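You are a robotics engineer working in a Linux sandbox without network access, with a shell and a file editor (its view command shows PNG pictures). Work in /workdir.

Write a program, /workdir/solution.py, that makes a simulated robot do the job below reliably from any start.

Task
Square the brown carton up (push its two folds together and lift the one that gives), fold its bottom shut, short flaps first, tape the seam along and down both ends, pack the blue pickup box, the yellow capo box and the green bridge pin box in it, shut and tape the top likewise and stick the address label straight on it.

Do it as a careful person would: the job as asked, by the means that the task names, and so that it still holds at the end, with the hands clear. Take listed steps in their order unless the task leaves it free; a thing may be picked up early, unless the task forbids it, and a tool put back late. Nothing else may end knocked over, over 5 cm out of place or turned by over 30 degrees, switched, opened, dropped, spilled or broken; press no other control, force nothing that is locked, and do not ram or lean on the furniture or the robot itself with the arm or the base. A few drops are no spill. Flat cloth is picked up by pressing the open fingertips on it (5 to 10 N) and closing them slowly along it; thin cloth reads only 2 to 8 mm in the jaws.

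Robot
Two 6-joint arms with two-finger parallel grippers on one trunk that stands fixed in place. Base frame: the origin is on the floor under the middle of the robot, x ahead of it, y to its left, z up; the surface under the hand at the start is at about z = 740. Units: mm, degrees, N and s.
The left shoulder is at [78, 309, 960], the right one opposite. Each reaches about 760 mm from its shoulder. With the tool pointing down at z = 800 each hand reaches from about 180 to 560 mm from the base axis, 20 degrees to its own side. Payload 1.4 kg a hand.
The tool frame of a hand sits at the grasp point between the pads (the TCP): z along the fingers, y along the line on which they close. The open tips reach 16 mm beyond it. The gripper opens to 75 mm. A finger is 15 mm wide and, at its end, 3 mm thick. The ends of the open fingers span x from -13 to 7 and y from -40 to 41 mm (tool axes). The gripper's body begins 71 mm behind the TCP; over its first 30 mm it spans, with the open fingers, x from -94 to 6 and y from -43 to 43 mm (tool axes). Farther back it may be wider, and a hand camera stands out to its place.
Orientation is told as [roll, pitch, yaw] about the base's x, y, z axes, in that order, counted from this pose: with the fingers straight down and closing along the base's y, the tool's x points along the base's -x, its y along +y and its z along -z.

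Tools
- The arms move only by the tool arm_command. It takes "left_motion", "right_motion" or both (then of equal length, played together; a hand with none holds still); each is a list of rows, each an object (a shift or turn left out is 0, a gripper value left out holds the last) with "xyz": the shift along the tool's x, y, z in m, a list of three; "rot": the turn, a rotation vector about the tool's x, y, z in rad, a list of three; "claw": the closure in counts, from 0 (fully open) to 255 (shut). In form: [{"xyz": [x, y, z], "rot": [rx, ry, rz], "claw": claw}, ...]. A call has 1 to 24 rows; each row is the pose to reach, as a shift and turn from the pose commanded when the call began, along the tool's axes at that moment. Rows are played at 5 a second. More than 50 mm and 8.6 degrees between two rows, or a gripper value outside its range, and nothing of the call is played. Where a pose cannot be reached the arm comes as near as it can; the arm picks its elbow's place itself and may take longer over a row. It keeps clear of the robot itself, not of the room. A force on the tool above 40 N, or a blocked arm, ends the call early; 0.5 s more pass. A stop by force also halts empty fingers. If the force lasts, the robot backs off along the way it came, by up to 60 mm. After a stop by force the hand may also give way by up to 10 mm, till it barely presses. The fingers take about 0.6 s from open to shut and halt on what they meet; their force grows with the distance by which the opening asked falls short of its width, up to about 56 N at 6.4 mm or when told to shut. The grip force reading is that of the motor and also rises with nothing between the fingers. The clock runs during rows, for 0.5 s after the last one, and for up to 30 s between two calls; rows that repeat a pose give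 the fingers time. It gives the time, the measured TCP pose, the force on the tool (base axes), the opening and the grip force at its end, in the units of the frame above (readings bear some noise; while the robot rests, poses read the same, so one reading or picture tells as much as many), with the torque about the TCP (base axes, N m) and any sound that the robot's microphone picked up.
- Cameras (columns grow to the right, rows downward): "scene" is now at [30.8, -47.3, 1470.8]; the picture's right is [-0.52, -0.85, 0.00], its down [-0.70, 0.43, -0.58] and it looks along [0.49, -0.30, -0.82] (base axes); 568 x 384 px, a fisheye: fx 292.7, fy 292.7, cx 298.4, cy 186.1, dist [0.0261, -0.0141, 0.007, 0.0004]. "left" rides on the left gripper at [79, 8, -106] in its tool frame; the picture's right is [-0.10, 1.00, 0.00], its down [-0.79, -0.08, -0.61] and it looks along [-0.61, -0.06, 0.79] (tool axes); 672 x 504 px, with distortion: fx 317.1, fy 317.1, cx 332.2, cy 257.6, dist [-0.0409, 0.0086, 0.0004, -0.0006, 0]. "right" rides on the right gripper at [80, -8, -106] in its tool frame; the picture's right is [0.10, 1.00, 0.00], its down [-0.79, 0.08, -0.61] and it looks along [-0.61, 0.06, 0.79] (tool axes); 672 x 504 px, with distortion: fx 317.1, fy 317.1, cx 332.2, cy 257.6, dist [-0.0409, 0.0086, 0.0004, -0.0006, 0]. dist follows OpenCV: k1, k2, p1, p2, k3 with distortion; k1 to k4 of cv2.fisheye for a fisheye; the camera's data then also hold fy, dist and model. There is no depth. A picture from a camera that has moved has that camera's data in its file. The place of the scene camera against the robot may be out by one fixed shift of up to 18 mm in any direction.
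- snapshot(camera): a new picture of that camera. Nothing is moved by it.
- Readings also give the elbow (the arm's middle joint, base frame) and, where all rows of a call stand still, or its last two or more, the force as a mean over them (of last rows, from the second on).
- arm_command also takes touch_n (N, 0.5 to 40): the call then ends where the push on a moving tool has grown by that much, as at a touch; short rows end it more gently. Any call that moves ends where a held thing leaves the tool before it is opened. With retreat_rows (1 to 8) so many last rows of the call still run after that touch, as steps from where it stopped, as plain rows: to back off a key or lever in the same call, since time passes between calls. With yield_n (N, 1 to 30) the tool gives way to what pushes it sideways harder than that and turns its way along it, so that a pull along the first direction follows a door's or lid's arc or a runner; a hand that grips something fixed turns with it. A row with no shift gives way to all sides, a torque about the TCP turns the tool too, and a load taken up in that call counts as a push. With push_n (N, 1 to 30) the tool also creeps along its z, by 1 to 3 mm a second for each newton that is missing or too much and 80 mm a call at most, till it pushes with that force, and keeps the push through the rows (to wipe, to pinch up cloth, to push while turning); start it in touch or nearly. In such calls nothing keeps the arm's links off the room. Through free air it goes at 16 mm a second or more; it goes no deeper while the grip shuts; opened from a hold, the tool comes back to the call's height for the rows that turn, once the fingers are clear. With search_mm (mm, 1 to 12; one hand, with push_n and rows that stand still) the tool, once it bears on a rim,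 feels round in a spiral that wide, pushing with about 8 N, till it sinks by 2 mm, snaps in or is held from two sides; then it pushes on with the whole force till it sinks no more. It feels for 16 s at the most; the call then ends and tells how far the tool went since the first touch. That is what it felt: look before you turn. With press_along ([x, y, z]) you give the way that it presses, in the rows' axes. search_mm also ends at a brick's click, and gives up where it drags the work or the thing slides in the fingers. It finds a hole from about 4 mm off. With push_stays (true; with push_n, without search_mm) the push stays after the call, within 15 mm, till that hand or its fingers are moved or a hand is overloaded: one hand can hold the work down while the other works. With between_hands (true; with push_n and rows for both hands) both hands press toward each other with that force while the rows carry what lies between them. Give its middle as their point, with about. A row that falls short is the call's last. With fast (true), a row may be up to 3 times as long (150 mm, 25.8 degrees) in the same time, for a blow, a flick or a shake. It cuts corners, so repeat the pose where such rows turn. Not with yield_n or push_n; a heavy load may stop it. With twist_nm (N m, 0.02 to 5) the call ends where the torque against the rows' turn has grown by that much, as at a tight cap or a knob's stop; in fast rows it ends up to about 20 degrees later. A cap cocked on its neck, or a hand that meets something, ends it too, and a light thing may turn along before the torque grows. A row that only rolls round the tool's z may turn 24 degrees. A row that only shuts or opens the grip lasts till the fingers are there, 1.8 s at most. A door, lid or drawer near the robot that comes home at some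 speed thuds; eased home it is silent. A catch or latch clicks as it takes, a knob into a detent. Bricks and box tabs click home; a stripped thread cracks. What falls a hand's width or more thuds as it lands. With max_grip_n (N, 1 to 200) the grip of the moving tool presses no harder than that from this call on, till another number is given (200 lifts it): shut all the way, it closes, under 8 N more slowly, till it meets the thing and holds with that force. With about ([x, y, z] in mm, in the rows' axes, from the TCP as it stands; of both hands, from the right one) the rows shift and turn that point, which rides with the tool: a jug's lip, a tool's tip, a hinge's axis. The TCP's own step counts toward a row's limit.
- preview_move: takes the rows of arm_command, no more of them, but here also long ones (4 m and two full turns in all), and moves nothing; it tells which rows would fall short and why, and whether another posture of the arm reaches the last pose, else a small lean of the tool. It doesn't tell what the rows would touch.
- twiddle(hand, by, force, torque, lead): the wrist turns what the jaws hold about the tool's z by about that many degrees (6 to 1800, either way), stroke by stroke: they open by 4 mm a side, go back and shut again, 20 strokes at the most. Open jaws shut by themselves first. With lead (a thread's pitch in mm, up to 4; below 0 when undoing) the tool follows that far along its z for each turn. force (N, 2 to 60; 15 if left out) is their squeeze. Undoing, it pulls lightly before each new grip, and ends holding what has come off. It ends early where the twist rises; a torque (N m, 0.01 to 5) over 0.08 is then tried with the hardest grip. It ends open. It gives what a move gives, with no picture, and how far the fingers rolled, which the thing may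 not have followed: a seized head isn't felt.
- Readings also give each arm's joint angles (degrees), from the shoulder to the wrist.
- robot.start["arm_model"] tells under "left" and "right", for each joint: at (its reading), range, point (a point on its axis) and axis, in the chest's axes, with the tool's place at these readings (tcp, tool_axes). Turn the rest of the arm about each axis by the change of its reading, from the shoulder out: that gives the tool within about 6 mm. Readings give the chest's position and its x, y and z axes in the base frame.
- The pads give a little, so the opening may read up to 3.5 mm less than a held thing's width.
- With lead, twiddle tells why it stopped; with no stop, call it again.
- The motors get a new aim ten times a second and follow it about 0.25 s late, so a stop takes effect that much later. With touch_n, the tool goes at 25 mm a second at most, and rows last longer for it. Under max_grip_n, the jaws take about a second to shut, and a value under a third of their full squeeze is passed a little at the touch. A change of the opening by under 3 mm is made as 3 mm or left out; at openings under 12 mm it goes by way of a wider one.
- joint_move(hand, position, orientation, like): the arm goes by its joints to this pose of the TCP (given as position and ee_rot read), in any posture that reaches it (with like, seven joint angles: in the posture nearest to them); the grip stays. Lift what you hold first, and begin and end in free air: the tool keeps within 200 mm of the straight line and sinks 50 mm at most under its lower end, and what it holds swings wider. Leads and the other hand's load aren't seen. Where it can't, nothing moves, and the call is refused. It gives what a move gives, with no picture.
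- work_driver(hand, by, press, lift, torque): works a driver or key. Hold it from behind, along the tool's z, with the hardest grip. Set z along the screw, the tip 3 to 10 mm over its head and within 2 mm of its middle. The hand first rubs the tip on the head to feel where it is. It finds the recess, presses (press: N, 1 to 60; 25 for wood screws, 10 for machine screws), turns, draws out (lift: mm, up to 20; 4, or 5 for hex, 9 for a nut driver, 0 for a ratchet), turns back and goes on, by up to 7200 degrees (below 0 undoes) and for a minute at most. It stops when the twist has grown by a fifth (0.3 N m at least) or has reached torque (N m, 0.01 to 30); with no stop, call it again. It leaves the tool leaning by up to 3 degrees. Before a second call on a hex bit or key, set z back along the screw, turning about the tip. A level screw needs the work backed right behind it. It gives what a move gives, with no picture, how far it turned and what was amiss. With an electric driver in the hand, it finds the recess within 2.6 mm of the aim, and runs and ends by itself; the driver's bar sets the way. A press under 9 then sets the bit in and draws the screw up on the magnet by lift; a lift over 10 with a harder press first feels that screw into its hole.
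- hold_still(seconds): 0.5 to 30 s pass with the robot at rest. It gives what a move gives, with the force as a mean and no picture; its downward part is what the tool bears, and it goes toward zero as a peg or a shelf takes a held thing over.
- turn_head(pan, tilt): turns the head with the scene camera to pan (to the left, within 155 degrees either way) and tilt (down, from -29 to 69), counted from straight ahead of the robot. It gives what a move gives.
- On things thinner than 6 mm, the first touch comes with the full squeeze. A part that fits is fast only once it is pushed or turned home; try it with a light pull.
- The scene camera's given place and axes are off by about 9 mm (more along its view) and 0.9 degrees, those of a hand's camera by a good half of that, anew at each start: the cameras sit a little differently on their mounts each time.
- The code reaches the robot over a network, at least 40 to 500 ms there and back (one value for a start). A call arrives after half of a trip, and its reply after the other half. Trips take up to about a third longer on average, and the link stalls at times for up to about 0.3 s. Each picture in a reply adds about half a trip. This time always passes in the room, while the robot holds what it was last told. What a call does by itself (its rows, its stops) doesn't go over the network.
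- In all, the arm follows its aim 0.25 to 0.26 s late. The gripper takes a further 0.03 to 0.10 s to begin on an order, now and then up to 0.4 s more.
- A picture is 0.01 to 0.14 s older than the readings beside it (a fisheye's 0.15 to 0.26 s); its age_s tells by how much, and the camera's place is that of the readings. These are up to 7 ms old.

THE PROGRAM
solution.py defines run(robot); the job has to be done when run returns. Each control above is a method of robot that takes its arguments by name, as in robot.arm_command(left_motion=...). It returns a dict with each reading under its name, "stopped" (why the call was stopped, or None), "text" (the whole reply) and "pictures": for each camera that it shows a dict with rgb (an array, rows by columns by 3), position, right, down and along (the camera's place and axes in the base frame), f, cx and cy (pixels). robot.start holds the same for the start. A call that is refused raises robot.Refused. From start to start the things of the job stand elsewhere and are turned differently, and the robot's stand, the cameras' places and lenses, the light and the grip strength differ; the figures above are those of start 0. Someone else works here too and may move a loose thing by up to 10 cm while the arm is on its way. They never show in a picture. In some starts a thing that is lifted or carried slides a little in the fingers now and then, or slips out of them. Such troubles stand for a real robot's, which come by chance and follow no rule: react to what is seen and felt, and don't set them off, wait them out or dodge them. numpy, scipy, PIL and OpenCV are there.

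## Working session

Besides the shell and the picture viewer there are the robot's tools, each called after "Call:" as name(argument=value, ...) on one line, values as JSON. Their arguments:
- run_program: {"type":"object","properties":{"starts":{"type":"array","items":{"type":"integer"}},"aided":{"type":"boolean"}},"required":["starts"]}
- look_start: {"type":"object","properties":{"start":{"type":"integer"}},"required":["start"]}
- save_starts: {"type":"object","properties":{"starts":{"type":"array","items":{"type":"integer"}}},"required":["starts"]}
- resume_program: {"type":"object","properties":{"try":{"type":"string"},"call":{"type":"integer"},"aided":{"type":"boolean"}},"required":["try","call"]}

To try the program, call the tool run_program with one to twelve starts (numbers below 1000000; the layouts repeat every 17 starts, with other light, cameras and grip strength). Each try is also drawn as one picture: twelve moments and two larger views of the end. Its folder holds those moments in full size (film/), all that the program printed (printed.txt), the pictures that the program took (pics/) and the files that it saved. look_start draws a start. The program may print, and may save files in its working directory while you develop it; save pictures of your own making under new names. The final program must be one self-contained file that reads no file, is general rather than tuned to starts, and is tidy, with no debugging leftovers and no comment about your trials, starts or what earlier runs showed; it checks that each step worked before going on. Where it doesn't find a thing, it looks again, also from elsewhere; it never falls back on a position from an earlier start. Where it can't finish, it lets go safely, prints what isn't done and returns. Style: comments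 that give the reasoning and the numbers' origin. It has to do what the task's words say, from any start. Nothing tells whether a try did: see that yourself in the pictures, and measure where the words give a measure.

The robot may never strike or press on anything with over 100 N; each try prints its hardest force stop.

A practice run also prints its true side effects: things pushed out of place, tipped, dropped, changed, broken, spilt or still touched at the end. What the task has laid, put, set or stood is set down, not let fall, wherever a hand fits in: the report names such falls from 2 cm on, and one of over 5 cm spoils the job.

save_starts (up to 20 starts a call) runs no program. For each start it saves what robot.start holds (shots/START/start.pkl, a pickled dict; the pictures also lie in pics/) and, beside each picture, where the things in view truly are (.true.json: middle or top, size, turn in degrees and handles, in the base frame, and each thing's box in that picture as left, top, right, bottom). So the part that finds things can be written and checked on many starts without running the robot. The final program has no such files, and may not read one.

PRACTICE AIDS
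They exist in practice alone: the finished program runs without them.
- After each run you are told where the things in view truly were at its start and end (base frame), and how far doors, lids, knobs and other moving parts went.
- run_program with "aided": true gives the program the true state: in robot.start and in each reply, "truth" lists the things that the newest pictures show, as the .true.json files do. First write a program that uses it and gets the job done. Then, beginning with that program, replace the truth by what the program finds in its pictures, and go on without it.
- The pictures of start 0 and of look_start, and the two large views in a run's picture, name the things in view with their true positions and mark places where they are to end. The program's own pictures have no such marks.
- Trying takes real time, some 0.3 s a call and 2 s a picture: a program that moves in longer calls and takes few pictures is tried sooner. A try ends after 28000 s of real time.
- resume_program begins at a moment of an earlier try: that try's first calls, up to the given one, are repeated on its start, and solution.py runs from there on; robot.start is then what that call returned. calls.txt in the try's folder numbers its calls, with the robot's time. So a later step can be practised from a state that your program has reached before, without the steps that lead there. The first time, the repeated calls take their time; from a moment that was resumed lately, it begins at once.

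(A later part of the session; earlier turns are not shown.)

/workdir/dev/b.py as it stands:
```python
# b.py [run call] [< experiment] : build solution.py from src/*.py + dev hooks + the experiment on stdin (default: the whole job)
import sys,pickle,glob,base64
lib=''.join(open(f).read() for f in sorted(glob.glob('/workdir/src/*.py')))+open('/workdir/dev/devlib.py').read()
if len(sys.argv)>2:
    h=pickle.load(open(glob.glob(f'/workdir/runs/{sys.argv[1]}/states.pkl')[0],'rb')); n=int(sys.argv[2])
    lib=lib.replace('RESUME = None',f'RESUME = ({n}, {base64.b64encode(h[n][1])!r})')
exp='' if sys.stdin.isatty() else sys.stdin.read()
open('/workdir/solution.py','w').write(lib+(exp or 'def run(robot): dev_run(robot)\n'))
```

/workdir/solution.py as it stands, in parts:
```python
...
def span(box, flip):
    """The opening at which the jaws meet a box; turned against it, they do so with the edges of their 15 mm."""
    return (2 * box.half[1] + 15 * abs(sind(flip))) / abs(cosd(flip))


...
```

```bash
cd /workdir
cp -r src bak/src_105 && python3 dev/b.py < /dev/null && python3 -c "import ast;ast.parse(open('solution.py').read())" && wc -l solution.py && cat dev/l.sh && free -m
```

```text
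3136 solution.py
#!/bin/bash
# l.sh run [width] : compact log
cut -c1-${2:-190} /workdir/runs/$1/log.txt | sed 's/; the commanded pose.*//; s/\[ */[/g; s/  */ /g' | grep -v '^dry spot\|^dry gun spot\|^route [a-z]* 0.0\|^box\|^gun \[\|^label \[[-0-9]*\.\|^carton\|^calib\|^leaflet\|^recheck 0.[7-9]\|^recheck 1\|^pinned\|^seize flap 2\|^choose .* \(1.0\|0.[3-9]\)'
               total        used        free      shared  buff/cache   available
Mem:            3984         433        3438          13         376        3550
Swap:              0           0           0
```

Call:
run_program(starts=[58,61,64,60,51,54,56,57], aided=true)

```text
start 58: the program ran to its end; ended at 1885 s after 1014 calls; force stops 0; side effects: none; picture: runs/105_start58/film.png
truly, at the start (base frame, mm): brown carton middle [533.0, -175.0, 742.0], turned -90.0 degrees; blue pickup box middle [392.0, 131.0, 758.0], turned -91.0 degrees; brown carton inside top [488.0, -175.0, 818.0], turned -90.0 degrees; yellow capo box middle [533.0, 129.0, 754.0], turned 176.0 degrees; green bridge pin box middle [631.0, 43.0, 753.0], turned 80.0 degrees; address label middle [728.0, 50.0, 815.0], turned -90.0 degrees; brown carton left bottom flap middle [448.0, -140.0, 748.0], turned to 0.0 degrees (shut 90.0, open 0.0); brown carton front bottom flap middle [444.0, -175.0, 742.0], turned to 0.0 degrees (shut 90.0, open 0.0); knurled brass nut middle [406.0, 350.0, 756.0], turned -90.0 degrees; brown carton left wall middle [533.0, -140.0, 748.0], turned to 2.0 degrees (shut 90.0, open 0.0); brown carton back bottom flap middle [444.0, -325.0, 751.0], turned to 0.0 degrees (shut 90.0, open 0.0); knurled brass nut middle [406.0, 300.0, 756.0], turned -90.0 degrees; nut rail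 middle [406.0, 300.0, 747.0], turned -90.0 degrees; chrome dome knob middle [460.0, 360.0, 749.0], turned -90.0 degrees; knurled brass nut middle [406.0, 250.0, 756.0], turned -90.0 degrees; chrome dome knob middle [460.0, 300.0, 749.0], turned -90.0 degrees
truly, at the end (base frame, mm): brown carton middle [541.0, -135.0, 792.0], turned -54.0 degrees; address label middle [484.0, -180.0, 845.0], turned -144.0 degrees; brown carton back top flap middle [452.0, -208.0, 843.0], turned to 90.1 degrees (shut 90.0, open 0.0); brown carton back wall middle [421.0, -231.0, 792.0], turned to 92.6 degrees (shut 90.0, open 0.0); brown carton right top flap middle [523.0, -243.0, 838.0], turned to 91.5 degrees (shut 90.0, open 0.0); brown carton left top flap middle [439.0, -123.0, 837.0], turned to 92.9 degrees (shut 90.0, open 0.0); knurled brass nut middle [406.0, 250.0, 756.0], turned -90.0 degrees; brown carton front top flap middle [510.0, -157.0, 843.0], turned to 90.2 degrees (shut 90.0, open 0.0); brown carton right wall middle [547.0, -273.0, 792.0], turned to 87.4 degrees (shut 90.0, open 0.0); brown carton back bottom flap middle [452.0, -208.0, 742.0], turned to 90.0 degrees (shut 90.0, open 0.0); brown carton left wall middle [415.0, -93.0, 792.0], turned to 87.4 degrees (shut 90.0, open 0.0); knurled brass nut middle [406.0, 300.0, 756.0], turned -90.0 degrees; chrome dome knob middle [460.0, 240.0, 749.0], turned -90.0 degrees; nut rail middle [406.0, 300.0, 747.0], turned -90.0 degrees; knurled brass nut middle [406.0, 350.0, 756.0], turned -90.0 degrees; chrome dome knob middle [460.0, 300.0, 749.0], turned -90.0 degrees
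truly, parts that move: brown carton left bottom flap turns from 90 (shut) to 0 (open) degrees: 0 at the start, 0 to 165 on the way, 89.7 at the end; brown carton front bottom flap turns from 90 (shut) to 0 (open) degrees: 0 at the start, -2.9 to 90.4 on the way, 89.9 at the end; brown carton left wall turns from 90 (shut) to 0 (open) degrees: 2 at the start, 2 to 135 on the way, 87.4 at the end; brown carton back bottom flap turns from 90 (shut) to 0 (open) degrees: 0 at the start, -14.7 to 90.3 on the way, 90 at the end; brown carton left top flap turns from 90 (shut) to 0 (open) degrees: 0 at the start, 0 to 164.6 on the way, 92.9 at the end; brown carton front top flap turns from 90 (shut) to 0 (open) degrees: 0 at the start, -4.3 to 90.4 on the way, 90.2 at the end; brown carton back wall turns from 90 (shut) to 0 (open) degrees: 178 at the start, 45 to 178 on the way, 92.6 at the end; brown carton right bottom flap turns from 90 (shut) to 0 (open) degrees: -0 at the start, -0 to 166.9 on the way, 89.7 at the end
stopped in row 6 (right hand): the held thing left the tool; the commanded pose is now the measured one; letting go and looking again
END None

start 61: the program ran to its end; ended at 1491 s after 895 calls; force stops 0; side effects: none; picture: runs/105_start61/film.png
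truly, at the start (base frame, mm): blue pickup box middle [406.0, 75.0, 758.0], turned -62.0 degrees; brown carton inside top [492.0, -140.0, 818.0], turned -113.0 degrees; yellow capo box middle [536.0, 53.0, 754.0], turned 124.0 degrees; green bridge pin box middle [639.0, 43.0, 753.0], turned 71.0 degrees; address label middle [728.0, 29.0, 815.0], turned -95.0 degrees; brown carton back bottom flap middle [393.0, -261.0, 751.0], turned to 0.0 degrees (shut 90.0, open 0.0); brown carton right bottom flap middle [383.0, -295.0, 744.0], turned to -0.0 degrees (shut 90.0, open 0.0); brown carton front bottom flap middle [451.0, -123.0, 742.0], turned to 0.0 degrees (shut 90.0, open 0.0); brown carton back wall middle [475.0, -296.0, 751.0], turned to 178.0 degrees (shut 90.0, open 0.0); knurled brass nut middle [406.0, 200.0, 756.0], turned -90.0 degrees; brown carton left bottom flap middle [469.0, -92.0, 748.0], turned to 0.0 degrees (shut 90.0, open 0.0); knurled brass nut middle [406.0, 250.0, 756.0], turned -90.0 degrees; chrome dome knob middle [460.0, 190.0, 749.0], turned -90.0 degrees; nut rail middle [406.0, 250.0, 747.0], turned -90.0 degrees; brown carton left wall middle [547.0, -125.0, 748.0], turned to 2.0 degrees (shut 90.0, open 0.0); knurled brass nut middle [406.0, 300.0, 756.0], turned -90.0 degrees
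truly, at the end (base frame, mm): brown carton middle [531.0, -133.0, 792.0], turned -54.0 degrees; address label middle [475.0, -177.0, 845.0], turned -144.0 degrees; brown carton back top flap middle [441.0, -205.0, 843.0], turned to 90.1 degrees (shut 90.0, open 0.0); brown carton back wall middle [410.0, -228.0, 792.0], turned to 92.6 degrees (shut 90.0, open 0.0); brown carton right top flap middle [512.0, -241.0, 839.0], turned to 90.4 degrees (shut 90.0, open 0.0); brown carton left top flap middle [428.0, -119.0, 838.0], turned to 91.4 degrees (shut 90.0, open 0.0); knurled brass nut middle [406.0, 200.0, 756.0], turned -90.0 degrees; brown carton front top flap middle [500.0, -155.0, 843.0], turned to 90.3 degrees (shut 90.0, open 0.0); brown carton right wall middle [536.0, -271.0, 792.0], turned to 87.4 degrees (shut 90.0, open 0.0); knurled brass nut middle [406.0, 250.0, 756.0], turned -90.0 degrees; brown carton back bottom flap middle [441.0, -205.0, 742.0], turned to 90.0 degrees (shut 90.0, open 0.0); nut rail middle [406.0, 250.0, 747.0], turned -90.0 degrees; chrome dome knob middle [460.0, 190.0, 749.0], turned -90.0 degrees; brown carton left wall middle [405.0, -90.0, 792.0], turned to 87.4 degrees (shut 90.0, open 0.0); knurled brass nut middle [406.0, 300.0, 756.0], turned -90.0 degrees; chrome dome knob middle [460.0, 250.0, 749.0], turned -90.0 degrees
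truly, parts that move: brown carton back bottom flap turns from 90 (shut) to 0 (open) degrees: 0 at the start, -13.6 to 90.3 on the way, 90 at the end; brown carton right bottom flap turns from 90 (shut) to 0 (open) degrees: -0 at the start, -0 to 165 on the way, 89.7 at the end; brown carton front bottom flap turns from 90 (shut) to 0 (open) degrees: 0 at the start, -1.5 to 90.3 on the way, 89.9 at the end; brown carton back wall turns from 90 (shut) to 0 (open) degrees: 178 at the start, 45 to 178 on the way, 92.6 at the end; brown carton left bottom flap turns from 90 (shut) to 0 (open) degrees: 0 at the start, 0 to 165.1 on the way, 89.7 at the end; brown carton left wall turns from 90 (shut) to 0 (open) degrees: 2 at the start, 2 to 135 on the way, 87.4 at the end; brown carton back top flap turns from 90 (shut) to 0 (open) degrees: 0 at the start, -0.7 to 90.3 on the way, 90.1 at the end; brown carton right wall turns from 90 (shut) to 0 (open) degrees: 2 at the start, 2 to 135 on the way, 87.4 at the end
no way to move the blue pickup box; letting go and looking again
no way to move the blue pickup box; letting go and looking again
END None

start 64: the program ran to its end; ended at 1893 s after 1016 calls; force stops 0; side effects: none; picture: runs/105_start64/film.png
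truly, at the start (base frame, mm): brown carton middle [409.0, -154.0, 742.0], turned -91.0 degrees; blue pickup box middle [358.0, 119.0, 758.0], turned 36.0 degrees; brown carton inside top [365.0, -153.0, 818.0], turned -91.0 degrees; yellow capo box middle [583.0, -3.0, 754.0], turned -87.0 degrees; green bridge pin box middle [501.0, 22.0, 753.0], turned -139.0 degrees; address label middle [693.0, 100.0, 815.0], turned -56.0 degrees; brown carton left bottom flap middle [325.0, -117.0, 748.0], turned to 0.0 degrees (shut 90.0, open 0.0); brown carton front bottom flap middle [320.0, -152.0, 742.0], turned to 0.0 degrees (shut 90.0, open 0.0); brown carton back bottom flap middle [317.0, -302.0, 751.0], turned to 0.0 degrees (shut 90.0, open 0.0); brown carton left wall middle [410.0, -119.0, 748.0], turned to 2.0 degrees (shut 90.0, open 0.0); brown carton back wall middle [406.0, -304.0, 751.0], turned to 178.0 degrees (shut 90.0, open 0.0); knurled brass nut middle [356.0, 300.0, 756.0], turned -90.0 degrees; brown carton left top flap middle [495.0, -121.0, 748.0], turned to 0.0 degrees (shut 90.0, open 0.0); brown carton front top flap middle [498.0, -156.0, 742.0], turned to 0.0 degrees (shut 90.0, open 0.0); chrome dome knob middle [410.0, 290.0, 749.0], turned -90.0 degrees; brown carton back top flap middle [495.0, -306.0, 751.0], turned to 0.0 degrees (shut 90.0, open 0.0)
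truly, at the end (base frame, mm): brown carton middle [491.0, -177.0, 792.0], turned -58.0 degrees; address label middle [430.0, -228.0, 845.0], turned -152.0 degrees; brown carton back top flap middle [397.0, -244.0, 843.0], turned to 90.1 degrees (shut 90.0, open 0.0); brown carton right top flap middle [466.0, -284.0, 839.0], turned to 90.2 degrees (shut 90.0, open 0.0); brown carton back wall middle [364.0, -264.0, 792.0], turned to 92.5 degrees (shut 90.0, open 0.0); brown carton left top flap middle [390.0, -157.0, 837.0], turned to 93.3 degrees (shut 90.0, open 0.0); brown carton front top flap middle [459.0, -197.0, 843.0], turned to 90.1 degrees (shut 90.0, open 0.0); brown carton right wall middle [487.0, -315.0, 792.0], turned to 87.5 degrees (shut 90.0, open 0.0); brown carton back bottom flap middle [397.0, -244.0, 742.0], turned to 90.0 degrees (shut 90.0, open 0.0); brown carton left wall middle [368.0, -126.0, 792.0], turned to 87.5 degrees (shut 90.0, open 0.0); knurled brass nut middle [356.0, 300.0, 756.0], turned -90.0 degrees; red tape gun middle [484.0, -534.0, 769.0], turned 8.0 degrees; chrome dome knob middle [410.0, 290.0, 749.0], turned -90.0 degrees; knurled brass nut middle [356.0, 350.0, 756.0], turned -90.0 degrees; new potentiometer middle [463.0, 281.0, 758.0], turned -90.0 degrees; nut rail middle [356.0, 350.0, 747.0], turned -90.0 degrees
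truly, parts that move: brown carton left bottom flap turns from 90 (shut) to 0 (open) degrees: 0 at the start, 0 to 166.6 on the way, 89.7 at the end; brown carton front bottom flap turns from 90 (shut) to 0 (open) degrees: 0 at the start, -2.4 to 90.4 on the way, 89.9 at the end; brown carton back bottom flap turns from 90 (shut) to 0 (open) degrees: 0 at the start, -13.9 to 90.4 on the way, 90 at the end; brown carton left wall turns from 90 (shut) to 0 (open) degrees: 2 at the start, 2 to 135 on the way, 87.5 at the end; brown carton back wall turns from 90 (shut) to 0 (open) degrees: 178 at the start, 45 to 178 on the way, 92.5 at the end; brown carton left top flap turns from 90 (shut) to 0 (open) degrees: 0 at the start, -1.7 to 167.9 on the way, 93.3 at the end; brown carton front top flap turns from 90 (shut) to 0 (open) degrees: 0 at the start, -3.3 to 90.3 on the way, 90.1 at the end; brown carton back top flap turns from 90 (shut) to 0 (open) degrees: 0 at the start, -1.1 to 90.4 on the way, 90.1 at the end
no way to turn the carton; letting go and looking again
END None

start 60: the program ran to its end; ended at 1490 s after 819 calls; force stops 0; side effects: none; picture: runs/105_start60/film.png
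truly, at the start (base frame, mm): blue pickup box middle [211.0, -10.0, 758.0], turned 137.0 degrees; brown carton inside top [254.0, -196.0, 818.0], turned -92.0 degrees; yellow capo box middle [297.0, 115.0, 754.0], turned -56.0 degrees; green bridge pin box middle [393.0, 60.0, 753.0], turned -94.0 degrees; address label middle [541.0, 80.0, 815.0], turned -86.0 degrees; new potentiometer middle [313.0, 367.0, 758.0], turned -90.0 degrees; chrome dome knob middle [260.0, 360.0, 749.0], turned -90.0 degrees; knurled brass nut middle [206.0, 350.0, 756.0], turned -90.0 degrees; brown carton left wall middle [300.0, -162.0, 748.0], turned to 2.0 degrees (shut 90.0, open 0.0); bare single coil middle [372.0, 345.0, 749.0], turned -90.0 degrees; new potentiometer middle [313.0, 299.0, 758.0], turned -90.0 degrees; brown carton back wall middle [294.0, -347.0, 751.0], turned to 178.0 degrees (shut 90.0, open 0.0); chrome dome knob middle [260.0, 300.0, 749.0], turned -90.0 degrees; brown carton front top flap middle [388.0, -199.0, 742.0], turned to 0.0 degrees (shut 90.0, open 0.0); brown carton left top flap middle [385.0, -164.0, 748.0], turned to 0.0 degrees (shut 90.0, open 0.0); knurled brass nut middle [206.0, 300.0, 756.0], turned -90.0 degrees
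truly, at the end (base frame, mm): brown carton middle [470.0, -249.0, 793.0], turned -93.0 degrees; blue pickup box middle [344.0, -246.0, 765.0], turned 87.0 degrees; green bridge pin box middle [404.0, -249.0, 788.0], turned -93.0 degrees; address label middle [541.0, 80.0, 815.0], turned -86.0 degrees; brown carton back top flap middle [317.0, -246.0, 881.0], turned to 0.6 degrees (shut 90.0, open 0.0); brown carton right top flap middle [388.0, -321.0, 841.0], turned to 87.6 degrees (shut 90.0, open 0.0); brown carton front top flap middle [469.0, -249.0, 881.0], turned to 1.1 degrees (shut 90.0, open 0.0); brown carton right wall middle [388.0, -359.0, 793.0], turned to 88.1 degrees (shut 90.0, open 0.0); brown carton back wall middle [316.0, -246.0, 792.0], turned to 91.9 degrees (shut 90.0, open 0.0); brown carton left top flap middle [398.0, -174.0, 838.0], turned to 92.1 degrees (shut 90.0, open 0.0); brown carton right bottom flap middle [389.0, -321.0, 746.0], turned to 89.7 degrees (shut 90.0, open 0.0); new potentiometer middle [313.0, 231.0, 758.0], turned -90.0 degrees; chrome dome knob middle [260.0, 240.0, 749.0], turned -90.0 degrees; cream coil cover middle [372.0, 230.0, 749.0], turned -90.0 degrees; knurled brass nut middle [206.0, 250.0, 756.0], turned -90.0 degrees; brown carton front bottom flap middle [432.0, -247.0, 742.0], turned to 89.9 degrees (shut 90.0, open 0.0)
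truly, parts that move: brown carton left wall turns from 90 (shut) to 0 (open) degrees: 2 at the start, 2 to 135 on the way, 88.1 at the end; brown carton back wall turns from 90 (shut) to 0 (open) degrees: 178 at the start, 45 to 178 on the way, 91.9 at the end; brown carton front top flap turns from 90 (shut) to 0 (open) degrees: 0 at the start, -2.2 to 4.7 on the way, 1.1 at the end; brown carton left top flap turns from 90 (shut) to 0 (open) degrees: 0 at the start, 0 to 166.7 on the way, 92.1 at the end; brown carton back bottom flap turns from 90 (shut) to 0 (open) degrees: 0 at the start, -14.4 to 90.3 on the way, 89.9 at the end; brown carton left bottom flap turns from 90 (shut) to 0 (open) degrees: 0 at the start, 0 to 164.4 on the way, 89.7 at the end; brown carton front bottom flap turns from 90 (shut) to 0 (open) degrees: 0 at the start, -4.5 to 90.3 on the way, 89.9 at the end; brown carton back top flap turns from 90 (shut) to 0 (open) degrees: 0 at the start, -0.3 to 3.6 on the way, 0.6 at the end
no way to hold a long flap; letting go and looking again
no way to hold a long flap; letting go and looking again
no way to hold a long flap; letting go and looking again
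no way to hold a long flap; letting go and looking again
no way to hold a long flap; letting go and looking again
no way to hold a long flap; letting go and looking again
no way to hold a long flap; letting go and looking again
END fold the front top flap

start 51: the program ran to its end; ended at 1596 s after 977 calls; force stops 0; side effects: none; picture: runs/105_start51/film.png
truly, at the start (base frame, mm): brown carton middle [316.0, -141.0, 742.0], turned -73.0 degrees; blue pickup box middle [301.0, 97.0, 758.0], turned 33.0 degrees; brown carton inside top [274.0, -154.0, 818.0], turned -73.0 degrees; yellow capo box middle [437.0, 114.0, 754.0], turned 108.0 degrees; green bridge pin box middle [465.0, 1.0, 753.0], turned -165.0 degrees; address label middle [571.0, 99.0, 815.0], turned -75.0 degrees; brown carton left wall middle [306.0, -107.0, 748.0], turned to 2.0 degrees (shut 90.0, open 0.0); brown carton front top flap middle [401.0, -114.0, 742.0], turned to 0.0 degrees (shut 90.0, open 0.0); brown carton left top flap middle [387.0, -82.0, 748.0], turned to 0.0 degrees (shut 90.0, open 0.0); brown carton back wall middle [361.0, -284.0, 751.0], turned to 178.0 degrees (shut 90.0, open 0.0); brown carton back top flap middle [446.0, -257.0, 751.0], turned to 0.0 degrees (shut 90.0, open 0.0); brown carton front bottom flap middle [232.0, -167.0, 742.0], turned to 0.0 degrees (shut 90.0, open 0.0); brown carton left bottom flap middle [225.0, -132.0, 748.0], turned to 0.0 degrees (shut 90.0, open 0.0); brown carton back bottom flap middle [276.0, -310.0, 751.0], turned to 0.0 degrees (shut 90.0, open 0.0); new potentiometer middle [363.0, 231.0, 758.0], turned -90.0 degrees; chrome dome knob middle [310.0, 240.0, 749.0], turned -90.0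 degrees
truly, at the end (base frame, mm): brown carton middle [479.0, -178.0, 792.0], turned -58.0 degrees; address label middle [415.0, -223.0, 845.0], turned -150.0 degrees; brown carton back top flap middle [384.0, -244.0, 843.0], turned to 90.0 degrees (shut 90.0, open 0.0); brown carton right top flap middle [452.0, -284.0, 839.0], turned to 89.8 degrees (shut 90.0, open 0.0); brown carton back wall middle [351.0, -264.0, 792.0], turned to 92.6 degrees (shut 90.0, open 0.0); brown carton left top flap middle [378.0, -157.0, 838.0], turned to 91.1 degrees (shut 90.0, open 0.0); brown carton front top flap middle [446.0, -198.0, 843.0], turned to 90.1 degrees (shut 90.0, open 0.0); brown carton right wall middle [473.0, -316.0, 792.0], turned to 87.4 degrees (shut 90.0, open 0.0); brown carton back bottom flap middle [384.0, -244.0, 742.0], turned to 90.0 degrees (shut 90.0, open 0.0); knurled brass nut middle [256.0, 250.0, 756.0], turned -90.0 degrees; chrome dome knob middle [310.0, 240.0, 749.0], turned -90.0 degrees; brown carton left wall middle [356.0, -125.0, 792.0], turned to 87.4 degrees (shut 90.0, open 0.0); new potentiometer middle [363.0, 231.0, 758.0], turned -90.0 degrees; knurled brass nut middle [256.0, 300.0, 756.0], turned -90.0 degrees; cream coil cover middle [422.0, 230.0, 749.0], turned -90.0 degrees; chrome dome knob middle [310.0, 300.0, 749.0], turned -90.0 degrees
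truly, parts that move: brown carton left wall turns from 90 (shut) to 0 (open) degrees: 2 at the start, 2 to 135 on the way, 87.4 at the end; brown carton front top flap turns from 90 (shut) to 0 (open) degrees: 0 at the start, -3.8 to 90.3 on the way, 90.1 at the end; brown carton left top flap turns from 90 (shut) to 0 (open) degrees: 0 at the start, -1.4 to 166.1 on the way, 91.1 at the end; brown carton back wall turns from 90 (shut) to 0 (open) degrees: 178 at the start, 45 to 178 on the way, 92.6 at the end; brown carton back top flap turns from 90 (shut) to 0 (open) degrees: 0 at the start, -1.7 to 90.4 on the way, 90 at the end; brown carton front bottom flap turns from 90 (shut) to 0 (open) degrees: 0 at the start, -2.1 to 90.3 on the way, 89.9 at the end; brown carton left bottom flap turns from 90 (shut) to 0 (open) degrees: 0 at the start, 0 to 166.2 on the way, 89.7 at the end; brown carton back bottom flap turns from 90 (shut) to 0 (open) degrees: 0 at the start, -13.2 to 90.3 on the way, 90 at the end
no way to move the green bridge pin box; letting go and looking again
no way to move the green bridge pin box; letting go and looking again
END None

start 54: the program ran to its end; ended at 1625 s after 1022 calls; force stops 0; side effects: none; picture: runs/105_start54/film.png
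truly, at the start (base frame, mm): blue pickup box middle [238.0, 213.0, 758.0], turned -95.0 degrees; brown carton inside top [302.0, -110.0, 818.0], turned -76.0 degrees; yellow capo box middle [369.0, 104.0, 754.0], turned -88.0 degrees; green bridge pin box middle [474.0, 131.0, 753.0], turned 139.0 degrees; address label middle [580.0, 146.0, 815.0], turned -96.0 degrees; brown carton back wall middle [381.0, -245.0, 751.0], turned to 178.0 degrees (shut 90.0, open 0.0); new potentiometer middle [313.0, 467.0, 758.0], turned -90.0 degrees; brown carton back bottom flap middle [295.0, -266.0, 751.0], turned to 0.0 degrees (shut 90.0, open 0.0); chrome dome knob middle [260.0, 460.0, 749.0], turned -90.0 degrees; bare single coil middle [372.0, 445.0, 749.0], turned -90.0 degrees; brown carton left wall middle [337.0, -65.0, 748.0], turned to 2.0 degrees (shut 90.0, open 0.0); brown carton front bottom flap middle [259.0, -121.0, 742.0], turned to 0.0 degrees (shut 90.0, open 0.0); brown carton back top flap middle [467.0, -224.0, 751.0], turned to 0.0 degrees (shut 90.0, open 0.0); brown carton left bottom flap middle [254.0, -86.0, 748.0], turned to 0.0 degrees (shut 90.0, open 0.0); new potentiometer middle [313.0, 399.0, 758.0], turned -90.0 degrees; brown carton front top flap middle [431.0, -78.0, 742.0], turned to 0.0 degrees (shut 90.0, open 0.0)
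truly, at the end (base frame, mm): brown carton middle [496.0, -186.0, 792.0], turned -102.0 degrees; address label middle [423.0, -174.0, 845.0], turned 167.0 degrees; brown carton right top flap middle [403.0, -245.0, 838.0], turned to 91.3 degrees (shut 90.0, open 0.0); brown carton right wall middle [397.0, -283.0, 792.0], turned to 87.4 degrees (shut 90.0, open 0.0); brown carton back top flap middle [382.0, -168.0, 843.0], turned to 90.1 degrees (shut 90.0, open 0.0); red tape gun middle [340.0, -466.0, 769.0], turned 5.0 degrees; brown carton front top flap middle [459.0, -178.0, 843.0], turned to 90.2 degrees (shut 90.0, open 0.0); brown carton back wall middle [345.0, -160.0, 792.0], turned to 92.6 degrees (shut 90.0, open 0.0); brown carton left top flap middle [437.0, -101.0, 837.0], turned to 92.6 degrees (shut 90.0, open 0.0); brown carton left wall middle [444.0, -64.0, 792.0], turned to 87.4 degrees (shut 90.0, open 0.0); new potentiometer middle [313.0, 331.0, 758.0], turned -90.0 degrees; treble side tuner middle [305.0, -650.0, 766.0], turned -90.0 degrees; bass side tuner middle [231.0, -650.0, 766.0], turned -90.0 degrees; chrome dome knob middle [260.0, 340.0, 749.0], turned -90.0 degrees; cream coil cover middle [372.0, 330.0, 749.0], turned -90.0 degrees; knurled brass nut middle [206.0, 350.0, 756.0], turned -90.0 degrees
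truly, parts that move: brown carton back wall turns from 90 (shut) to 0 (open) degrees: 178 at the start, 45 to 178 on the way, 92.6 at the end; brown carton back bottom flap turns from 90 (shut) to 0 (open) degrees: 0 at the start, -13.5 to 90.3 on the way, 90 at the end; brown carton left wall turns from 90 (shut) to 0 (open) degrees: 2 at the start, 2 to 135 on the way, 87.4 at the end; brown carton front bottom flap turns from 90 (shut) to 0 (open) degrees: 0 at the start, -2.9 to 90.4 on the way, 89.9 at the end; brown carton back top flap turns from 90 (shut) to 0 (open) degrees: 0 at the start, -0.2 to 90.4 on the way, 90.1 at the end; brown carton left bottom flap turns from 90 (shut) to 0 (open) degrees: 0 at the start, 0 to 163.1 on the way, 89.7 at the end; brown carton front top flap turns from 90 (shut) to 0 (open) degrees: 0 at the start, -3.3 to 90.4 on the way, 90.2 at the end; brown carton left top flap turns from 90 (shut) to 0 (open) degrees: 0 at the start, 0 to 165.6 on the way, 92.6 at the end
stopped in row 4 (right hand): the held thing left the tool; the commanded pose is now the measured one; letting go and looking again
the blue pickup box is not where it was; letting go and looking again
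END None

start 56: the program ran to its end; ended at 1644 s after 951 calls; force stops 1, the hardest at 40 N; side effects: none; picture: runs/105_start56/film.png
truly, at the start (base frame, mm): brown carton middle [351.0, -13.0, 742.0], turned -79.0 degrees; blue pickup box middle [277.0, 197.0, 758.0], turned -77.0 degrees; brown carton inside top [307.0, -22.0, 818.0], turned -79.0 degrees; yellow capo box middle [381.0, 208.0, 754.0], turned -127.0 degrees; green bridge pin box middle [529.0, 238.0, 753.0], turned 121.0 degrees; address label middle [626.0, 159.0, 815.0], turned -79.0 degrees; brown carton back bottom flap middle [292.0, -177.0, 751.0], turned to 0.0 degrees (shut 90.0, open 0.0); brown carton back wall middle [379.0, -161.0, 751.0], turned to 178.0 degrees (shut 90.0, open 0.0); brown carton front bottom flap middle [264.0, -30.0, 742.0], turned to 0.0 degrees (shut 90.0, open 0.0); new potentiometer middle [363.0, 331.0, 758.0], turned -90.0 degrees; brown carton left bottom flap middle [261.0, 5.0, 748.0], turned to 0.0 degrees (shut 90.0, open 0.0); brown carton left wall middle [345.0, 21.0, 748.0], turned to 2.0 degrees (shut 90.0, open 0.0); chrome dome knob middle [310.0, 340.0, 749.0], turned -90.0 degrees; cream coil cover middle [422.0, 330.0, 749.0], turned -90.0 degrees; knurled brass nut middle [256.0, 350.0, 756.0], turned -90.0 degrees; brown carton back top flap middle [466.0, -144.0, 751.0], turned to 0.0 degrees (shut 90.0, open 0.0)
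truly, at the end (base frame, mm): brown carton middle [492.0, -170.0, 792.0], turned -58.0 degrees; address label middle [428.0, -214.0, 845.0], turned -149.0 degrees; brown carton back top flap middle [397.0, -236.0, 843.0], turned to 90.0 degrees (shut 90.0, open 0.0); brown carton back wall middle [365.0, -257.0, 792.0], turned to 92.6 degrees (shut 90.0, open 0.0); brown carton right top flap middle [466.0, -276.0, 839.0], turned to 90.9 degrees (shut 90.0, open 0.0); brown carton left top flap middle [391.0, -150.0, 838.0], turned to 91.4 degrees (shut 90.0, open 0.0); brown carton front top flap middle [459.0, -190.0, 843.0], turned to 90.2 degrees (shut 90.0, open 0.0); brown carton right wall middle [488.0, -308.0, 792.0], turned to 87.4 degrees (shut 90.0, open 0.0); brown carton back bottom flap middle [397.0, -236.0, 742.0], turned to 90.0 degrees (shut 90.0, open 0.0); brown carton left wall middle [369.0, -118.0, 792.0], turned to 87.4 degrees (shut 90.0, open 0.0); red tape gun middle [493.0, -488.0, 769.0], turned 0.0 degrees; chrome dome knob middle [310.0, 340.0, 749.0], turned -90.0 degrees; knurled brass nut middle [256.0, 350.0, 756.0], turned -90.0 degrees; new potentiometer middle [363.0, 331.0, 758.0], turned -90.0 degrees; bass side tuner middle [281.0, -650.0, 766.0], turned -90.0 degrees; treble side tuner middle [355.0, -650.0, 766.0], turned -90.0 degrees
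truly, parts that move: brown carton back bottom flap turns from 90 (shut) to 0 (open) degrees: 0 at the start, -15.1 to 90.3 on the way, 90 at the end; brown carton back wall turns from 90 (shut) to 0 (open) degrees: 178 at the start, 45 to 178 on the way, 92.6 at the end; brown carton front bottom flap turns from 90 (shut) to 0 (open) degrees: 0 at the start, -2.1 to 90.3 on the way, 89.9 at the end; brown carton left bottom flap turns from 90 (shut) to 0 (open) degrees: 0 at the start, 0 to 165 on the way, 89.7 at the end; brown carton left wall turns from 90 (shut) to 0 (open) degrees: 2 at the start, 2 to 135 on the way, 87.4 at the end; brown carton back top flap turns from 90 (shut) to 0 (open) degrees: 0 at the start, -0.5 to 90.3 on the way, 90 at the end; brown carton left top flap turns from 90 (shut) to 0 (open) degrees: 0 at the start, 0 to 166.4 on the way, 91.4 at the end; brown carton front top flap turns from 90 (shut) to 0 (open) degrees: 0 at the start, -3.5 to 90.3 on the way, 90.2 at the end
stopped in row 12 (right hand): the force on the tool passed its limit at 40 N (the readings are from after the stop); the commanded pose is now the measured one; letting go and looking again
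END None

start 57: the program ran to its end; ended at 1654 s after 940 calls; force stops 0; side effects: none; picture: runs/105_start57/film.png
truly, at the start (base frame, mm): brown carton middle [501.0, -103.0, 742.0], turned -91.0 degrees; blue pickup box middle [381.0, 182.0, 758.0], turned 156.0 degrees; brown carton inside top [457.0, -102.0, 818.0], turned -91.0 degrees; yellow capo box middle [551.0, 184.0, 754.0], turned -86.0 degrees; green bridge pin box middle [416.0, 75.0, 753.0], turned -168.0 degrees; address label middle [628.0, 100.0, 815.0], turned -90.0 degrees; brown carton left bottom flap middle [417.0, -66.0, 748.0], turned to 0.0 degrees (shut 90.0, open 0.0); knurled brass nut middle [306.0, 300.0, 756.0], turned -90.0 degrees; brown carton front bottom flap middle [412.0, -101.0, 742.0], turned to 0.0 degrees (shut 90.0, open 0.0); chrome dome knob middle [360.0, 290.0, 749.0], turned -90.0 degrees; new potentiometer middle [413.0, 281.0, 758.0], turned -90.0 degrees; brown carton back bottom flap middle [410.0, -251.0, 751.0], turned to 0.0 degrees (shut 90.0, open 0.0); knurled brass nut middle [306.0, 350.0, 756.0], turned -90.0 degrees; nut rail middle [306.0, 350.0, 747.0], turned -90.0 degrees; chrome dome knob middle [360.0, 350.0, 749.0], turned -90.0 degrees; cream coil cover middle [472.0, 280.0, 749.0], turned -90.0 degrees
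truly, at the end (base frame, mm): brown carton middle [494.0, -171.0, 792.0], turned -58.0 degrees; address label middle [429.0, -215.0, 845.0], turned -149.0 degrees; brown carton back top flap middle [400.0, -238.0, 843.0], turned to 90.1 degrees (shut 90.0, open 0.0); brown carton back wall middle [368.0, -258.0, 792.0], turned to 92.6 degrees (shut 90.0, open 0.0); brown carton right top flap middle [469.0, -278.0, 839.0], turned to 89.9 degrees (shut 90.0, open 0.0); brown carton left top flap middle [393.0, -151.0, 838.0], turned to 92.0 degrees (shut 90.0, open 0.0); brown carton front top flap middle [462.0, -191.0, 843.0], turned to 90.2 degrees (shut 90.0, open 0.0); brown carton right wall middle [491.0, -309.0, 792.0], turned to 87.4 degrees (shut 90.0, open 0.0); brown carton back bottom flap middle [400.0, -238.0, 742.0], turned to 90.0 degrees (shut 90.0, open 0.0); brown carton left wall middle [371.0, -120.0, 792.0], turned to 87.4 degrees (shut 90.0, open 0.0); knurled brass nut middle [306.0, 300.0, 756.0], turned -90.0 degrees; red tape gun middle [457.0, -513.0, 769.0], turned 2.0 degrees; chrome dome knob middle [360.0, 290.0, 749.0], turned -90.0 degrees; new potentiometer middle [413.0, 281.0, 758.0], turned -90.0 degrees; knurled brass nut middle [306.0, 350.0, 756.0], turned -90.0 degrees; nut rail middle [306.0, 350.0, 747.0], turned -90.0 degrees
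truly, parts that move: brown carton left bottom flap turns from 90 (shut) to 0 (open) degrees: 0 at the start, -2 to 167.9 on the way, 89.7 at the end; brown carton front bottom flap turns from 90 (shut) to 0 (open) degrees: 0 at the start, -2.3 to 90.4 on the way, 89.9 at the end; brown carton back bottom flap turns from 90 (shut) to 0 (open) degrees: 0 at the start, -15.7 to 90.3 on the way, 90 at the end; brown carton left wall turns from 90 (shut) to 0 (open) degrees: 2 at the start, 2 to 135 on the way, 87.4 at the end; brown carton left top flap turns from 90 (shut) to 0 (open) degrees: 0 at the start, -2.3 to 166.4 on the way, 92 at the end; brown carton front top flap turns from 90 (shut) to 0 (open) degrees: 0 at the start, -7.6 to 90.4 on the way, 90.2 at the end; brown carton back wall turns from 90 (shut) to 0 (open) degrees: 178 at the start, 45 to 178 on the way, 92.6 at the end; brown carton right bottom flap turns from 90 (shut) to 0 (open) degrees: -0 at the start, -0 to 165.3 on the way, 89.7 at the end
END None
```

```bash
cd /workdir && dev/l.sh 105_start60 | tail -60
```

```text
== 608 pack the green bridge pin box #2 (890 s)
 611 green bridge pin box err [-1 0 0]
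seize green bridge pin box 40.8 25.6
 623 close [368 -224 793] y-88 r90 sq88 FB90 RB90 BB90 LB90 | err [1 0 0] [0 0 0] sq0 
above [-1.8 0.6 -0.2]
down [-2.4 1. 0.2]
 634 close [367 -226 794] y-88 r90 sq89 FB90 RB90 BB90 LB90 | err [0 -2 1] [0 0 0] sq1 
 634 green bridge pin box err [0 0 -1] in carton [-3 -6 -11] yaw -0 tilt 0 age 0
 638 watch [368 -223 793] y-88 r90 sq89 FB90 RB90 BB90 LB90 | err [1 1 0] [0 0 0] sq0 
== 638 fold the right top flap #1 (933 s)
 641 close [367 -224 795] y-88 r90 sq89 FB90 RB90 BB90 LB90 | err [-1 0 2] [0 0 0] sq0 
 650 close [388 -174 794] y-89 r90 sq89 FB90 RB90 BB90 LB90 | err [0 0 0] [0 0 0] sq1 
 655 push l err [1 1 1] F [0 -1 0] r err [-18 -1 -3] F [2 1 -5]
 656 push l err [2 2 1] F [0 -1 -1] r err [-17 -3 0] F [2 0 -5]
 657 push l err [2 3 0] F [0 2 -1] r err [-3 -7 1] F [0 -1 -4]
 depth -26
 658 push l err [2 4 0] F [0 4 -2] r err [-4 -7 -2] F [0 -3 -1]
 659 push r err [-2 0 1] F [0 0 -1]
 667 watch [394 -170 792] y-88 r90 sq88 FB90 RB90 RT80 BB90 LB90 | err [1 0 0] [0 0 0] sq0 
== 667 fold the left top flap #1 (987 s)
 670 close [392 -168 791] y-88 r90 sq89 FB90 RB90 RT81 BB90 LB90 | err [0 2 -1] [0 0 0] sq1 
 678 close [392 -171 793] y-88 r90 sq89 FB90 RB90 RT82 BB90 LB90 | err [0 -2 1] [0 0 0] sq1 
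 686 push l err [-8 -1 -7] F [1 1 -3] r err [0 1 -1] F [0 0 1]
 687 push l err [-9 1 -4] F [1 0 -3] r err [0 1 -1] F [0 0 1]
 688 push l err [-6 3 -4] F [1 1 -3] r err [0 0 -2] F [0 -3 2]
 depth -31
 689 push l err [-7 17 -19] F [0 3 2] r err [1 -2 -2] F [0 -6 0]
 690 push l err [-4 0 -4] F [1 0 1]
 699 watch [393 -244 792] y-92 r90 sq89 FB90 RB90 RT80 BB90 LB90 LT88 | err [2 0 -1] [0 0 0] sq0 
== 699 crease the left top flap #1 (1044 s)
 702 close [393 -243 792] y-92 r90 sq88 FB90 RB90 RT79 BB90 LB90 LT88 | err [2 0 0] [0 0 0] sq0 
 704 astride r err [-7 -4 -9] F [0 0 -2]
 712 watch [392 -251 792] y-93 r90 sq89 FB90 RB90 RT79 BB90 LB90 LT91 | err [1 0 0] [0 0 0] sq0 
== 712 crease the right top flap #1 (1064 s)
 715 close [392 -250 792] y-93 r90 sq88 FB90 RB90 RT79 BB90 LB90 LT91 | err [1 0 -1] [0 0 0] sq0 
 720 astride r err [-6 1 -7] F [0 0 -2]
 728 watch [392 -244 792] y-93 r90 sq88 FB90 RB90 RT87 BB90 LB90 LT91 | err [1 0 -1] [0 0 0] sq0 
== 728 fold the front top flap #1 (1086 s)
728 TROUBLE no way to hold a long flap
 741 watch [391 -244 793] y-93 r90 sq89 FB90 RB90 RT87 BB90 LB90 LT92 | err [0 0 1] [0 0 0] sq0 
== 741 fold the front top flap #2 (1106 s)
741 TROUBLE no way to hold a long flap
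 754 watch [391 -244 793] y-93 r90 sq89 FB90 RB90 RT87 BB90 LB90 LT91 | err [0 -1 0] [0 0 0] sq1 
== 754 fold the front top flap #3 (1132 s)
754 TROUBLE no way to hold a long flap
 767 watch [391 -244 793] y-93 r90 sq88 FB90 RB90 RT87 BB90 LB90 LT91 | err [0 0 0] [0 0 0] sq0 
== 767 fold the front top flap #4 (1153 s)
767 TROUBLE no way to hold a long flap
 780 watch [391 -244 793] y-93 r90 sq88 FB90 RB90 RT87 BB90 LB90 LT92 | err [0 0 1] [0 0 0] sq0 
== 780 fold the front top flap #5 (1176 s)
780 TROUBLE no way to hold a long flap
 793 watch [391 -244 794] y-93 r90 sq88 FB90 RB90 RT87 BB90 LB90 LT92 | err [0 0 1] [0 0 0] sq0 
== 793 fold the front top flap #6 (1196 s)
793 TROUBLE no way to hold a long flap
 806 watch [391 -244 794] y-93 r90 sq88 FB90 RB90 RT87 BB90 LB90 LT92 | err [0 -1 1] [0 0 0] sq0 
== 806 fold the front top flap #7 (1218 s)
806 TROUBLE no way to hold a long flap
 819 watch [391 -244 793] y-93 r90 sq88 FB90 RB90 RT87 BB90 LB90 LT92 | err [0 0 1] [0 0 0] sq0 
END fold the front top flap 819 1242 clock 1489.6
label [-334 22 -133] yaw 6.544820386215278 0 [76.0, 114.0, 0.0]
```

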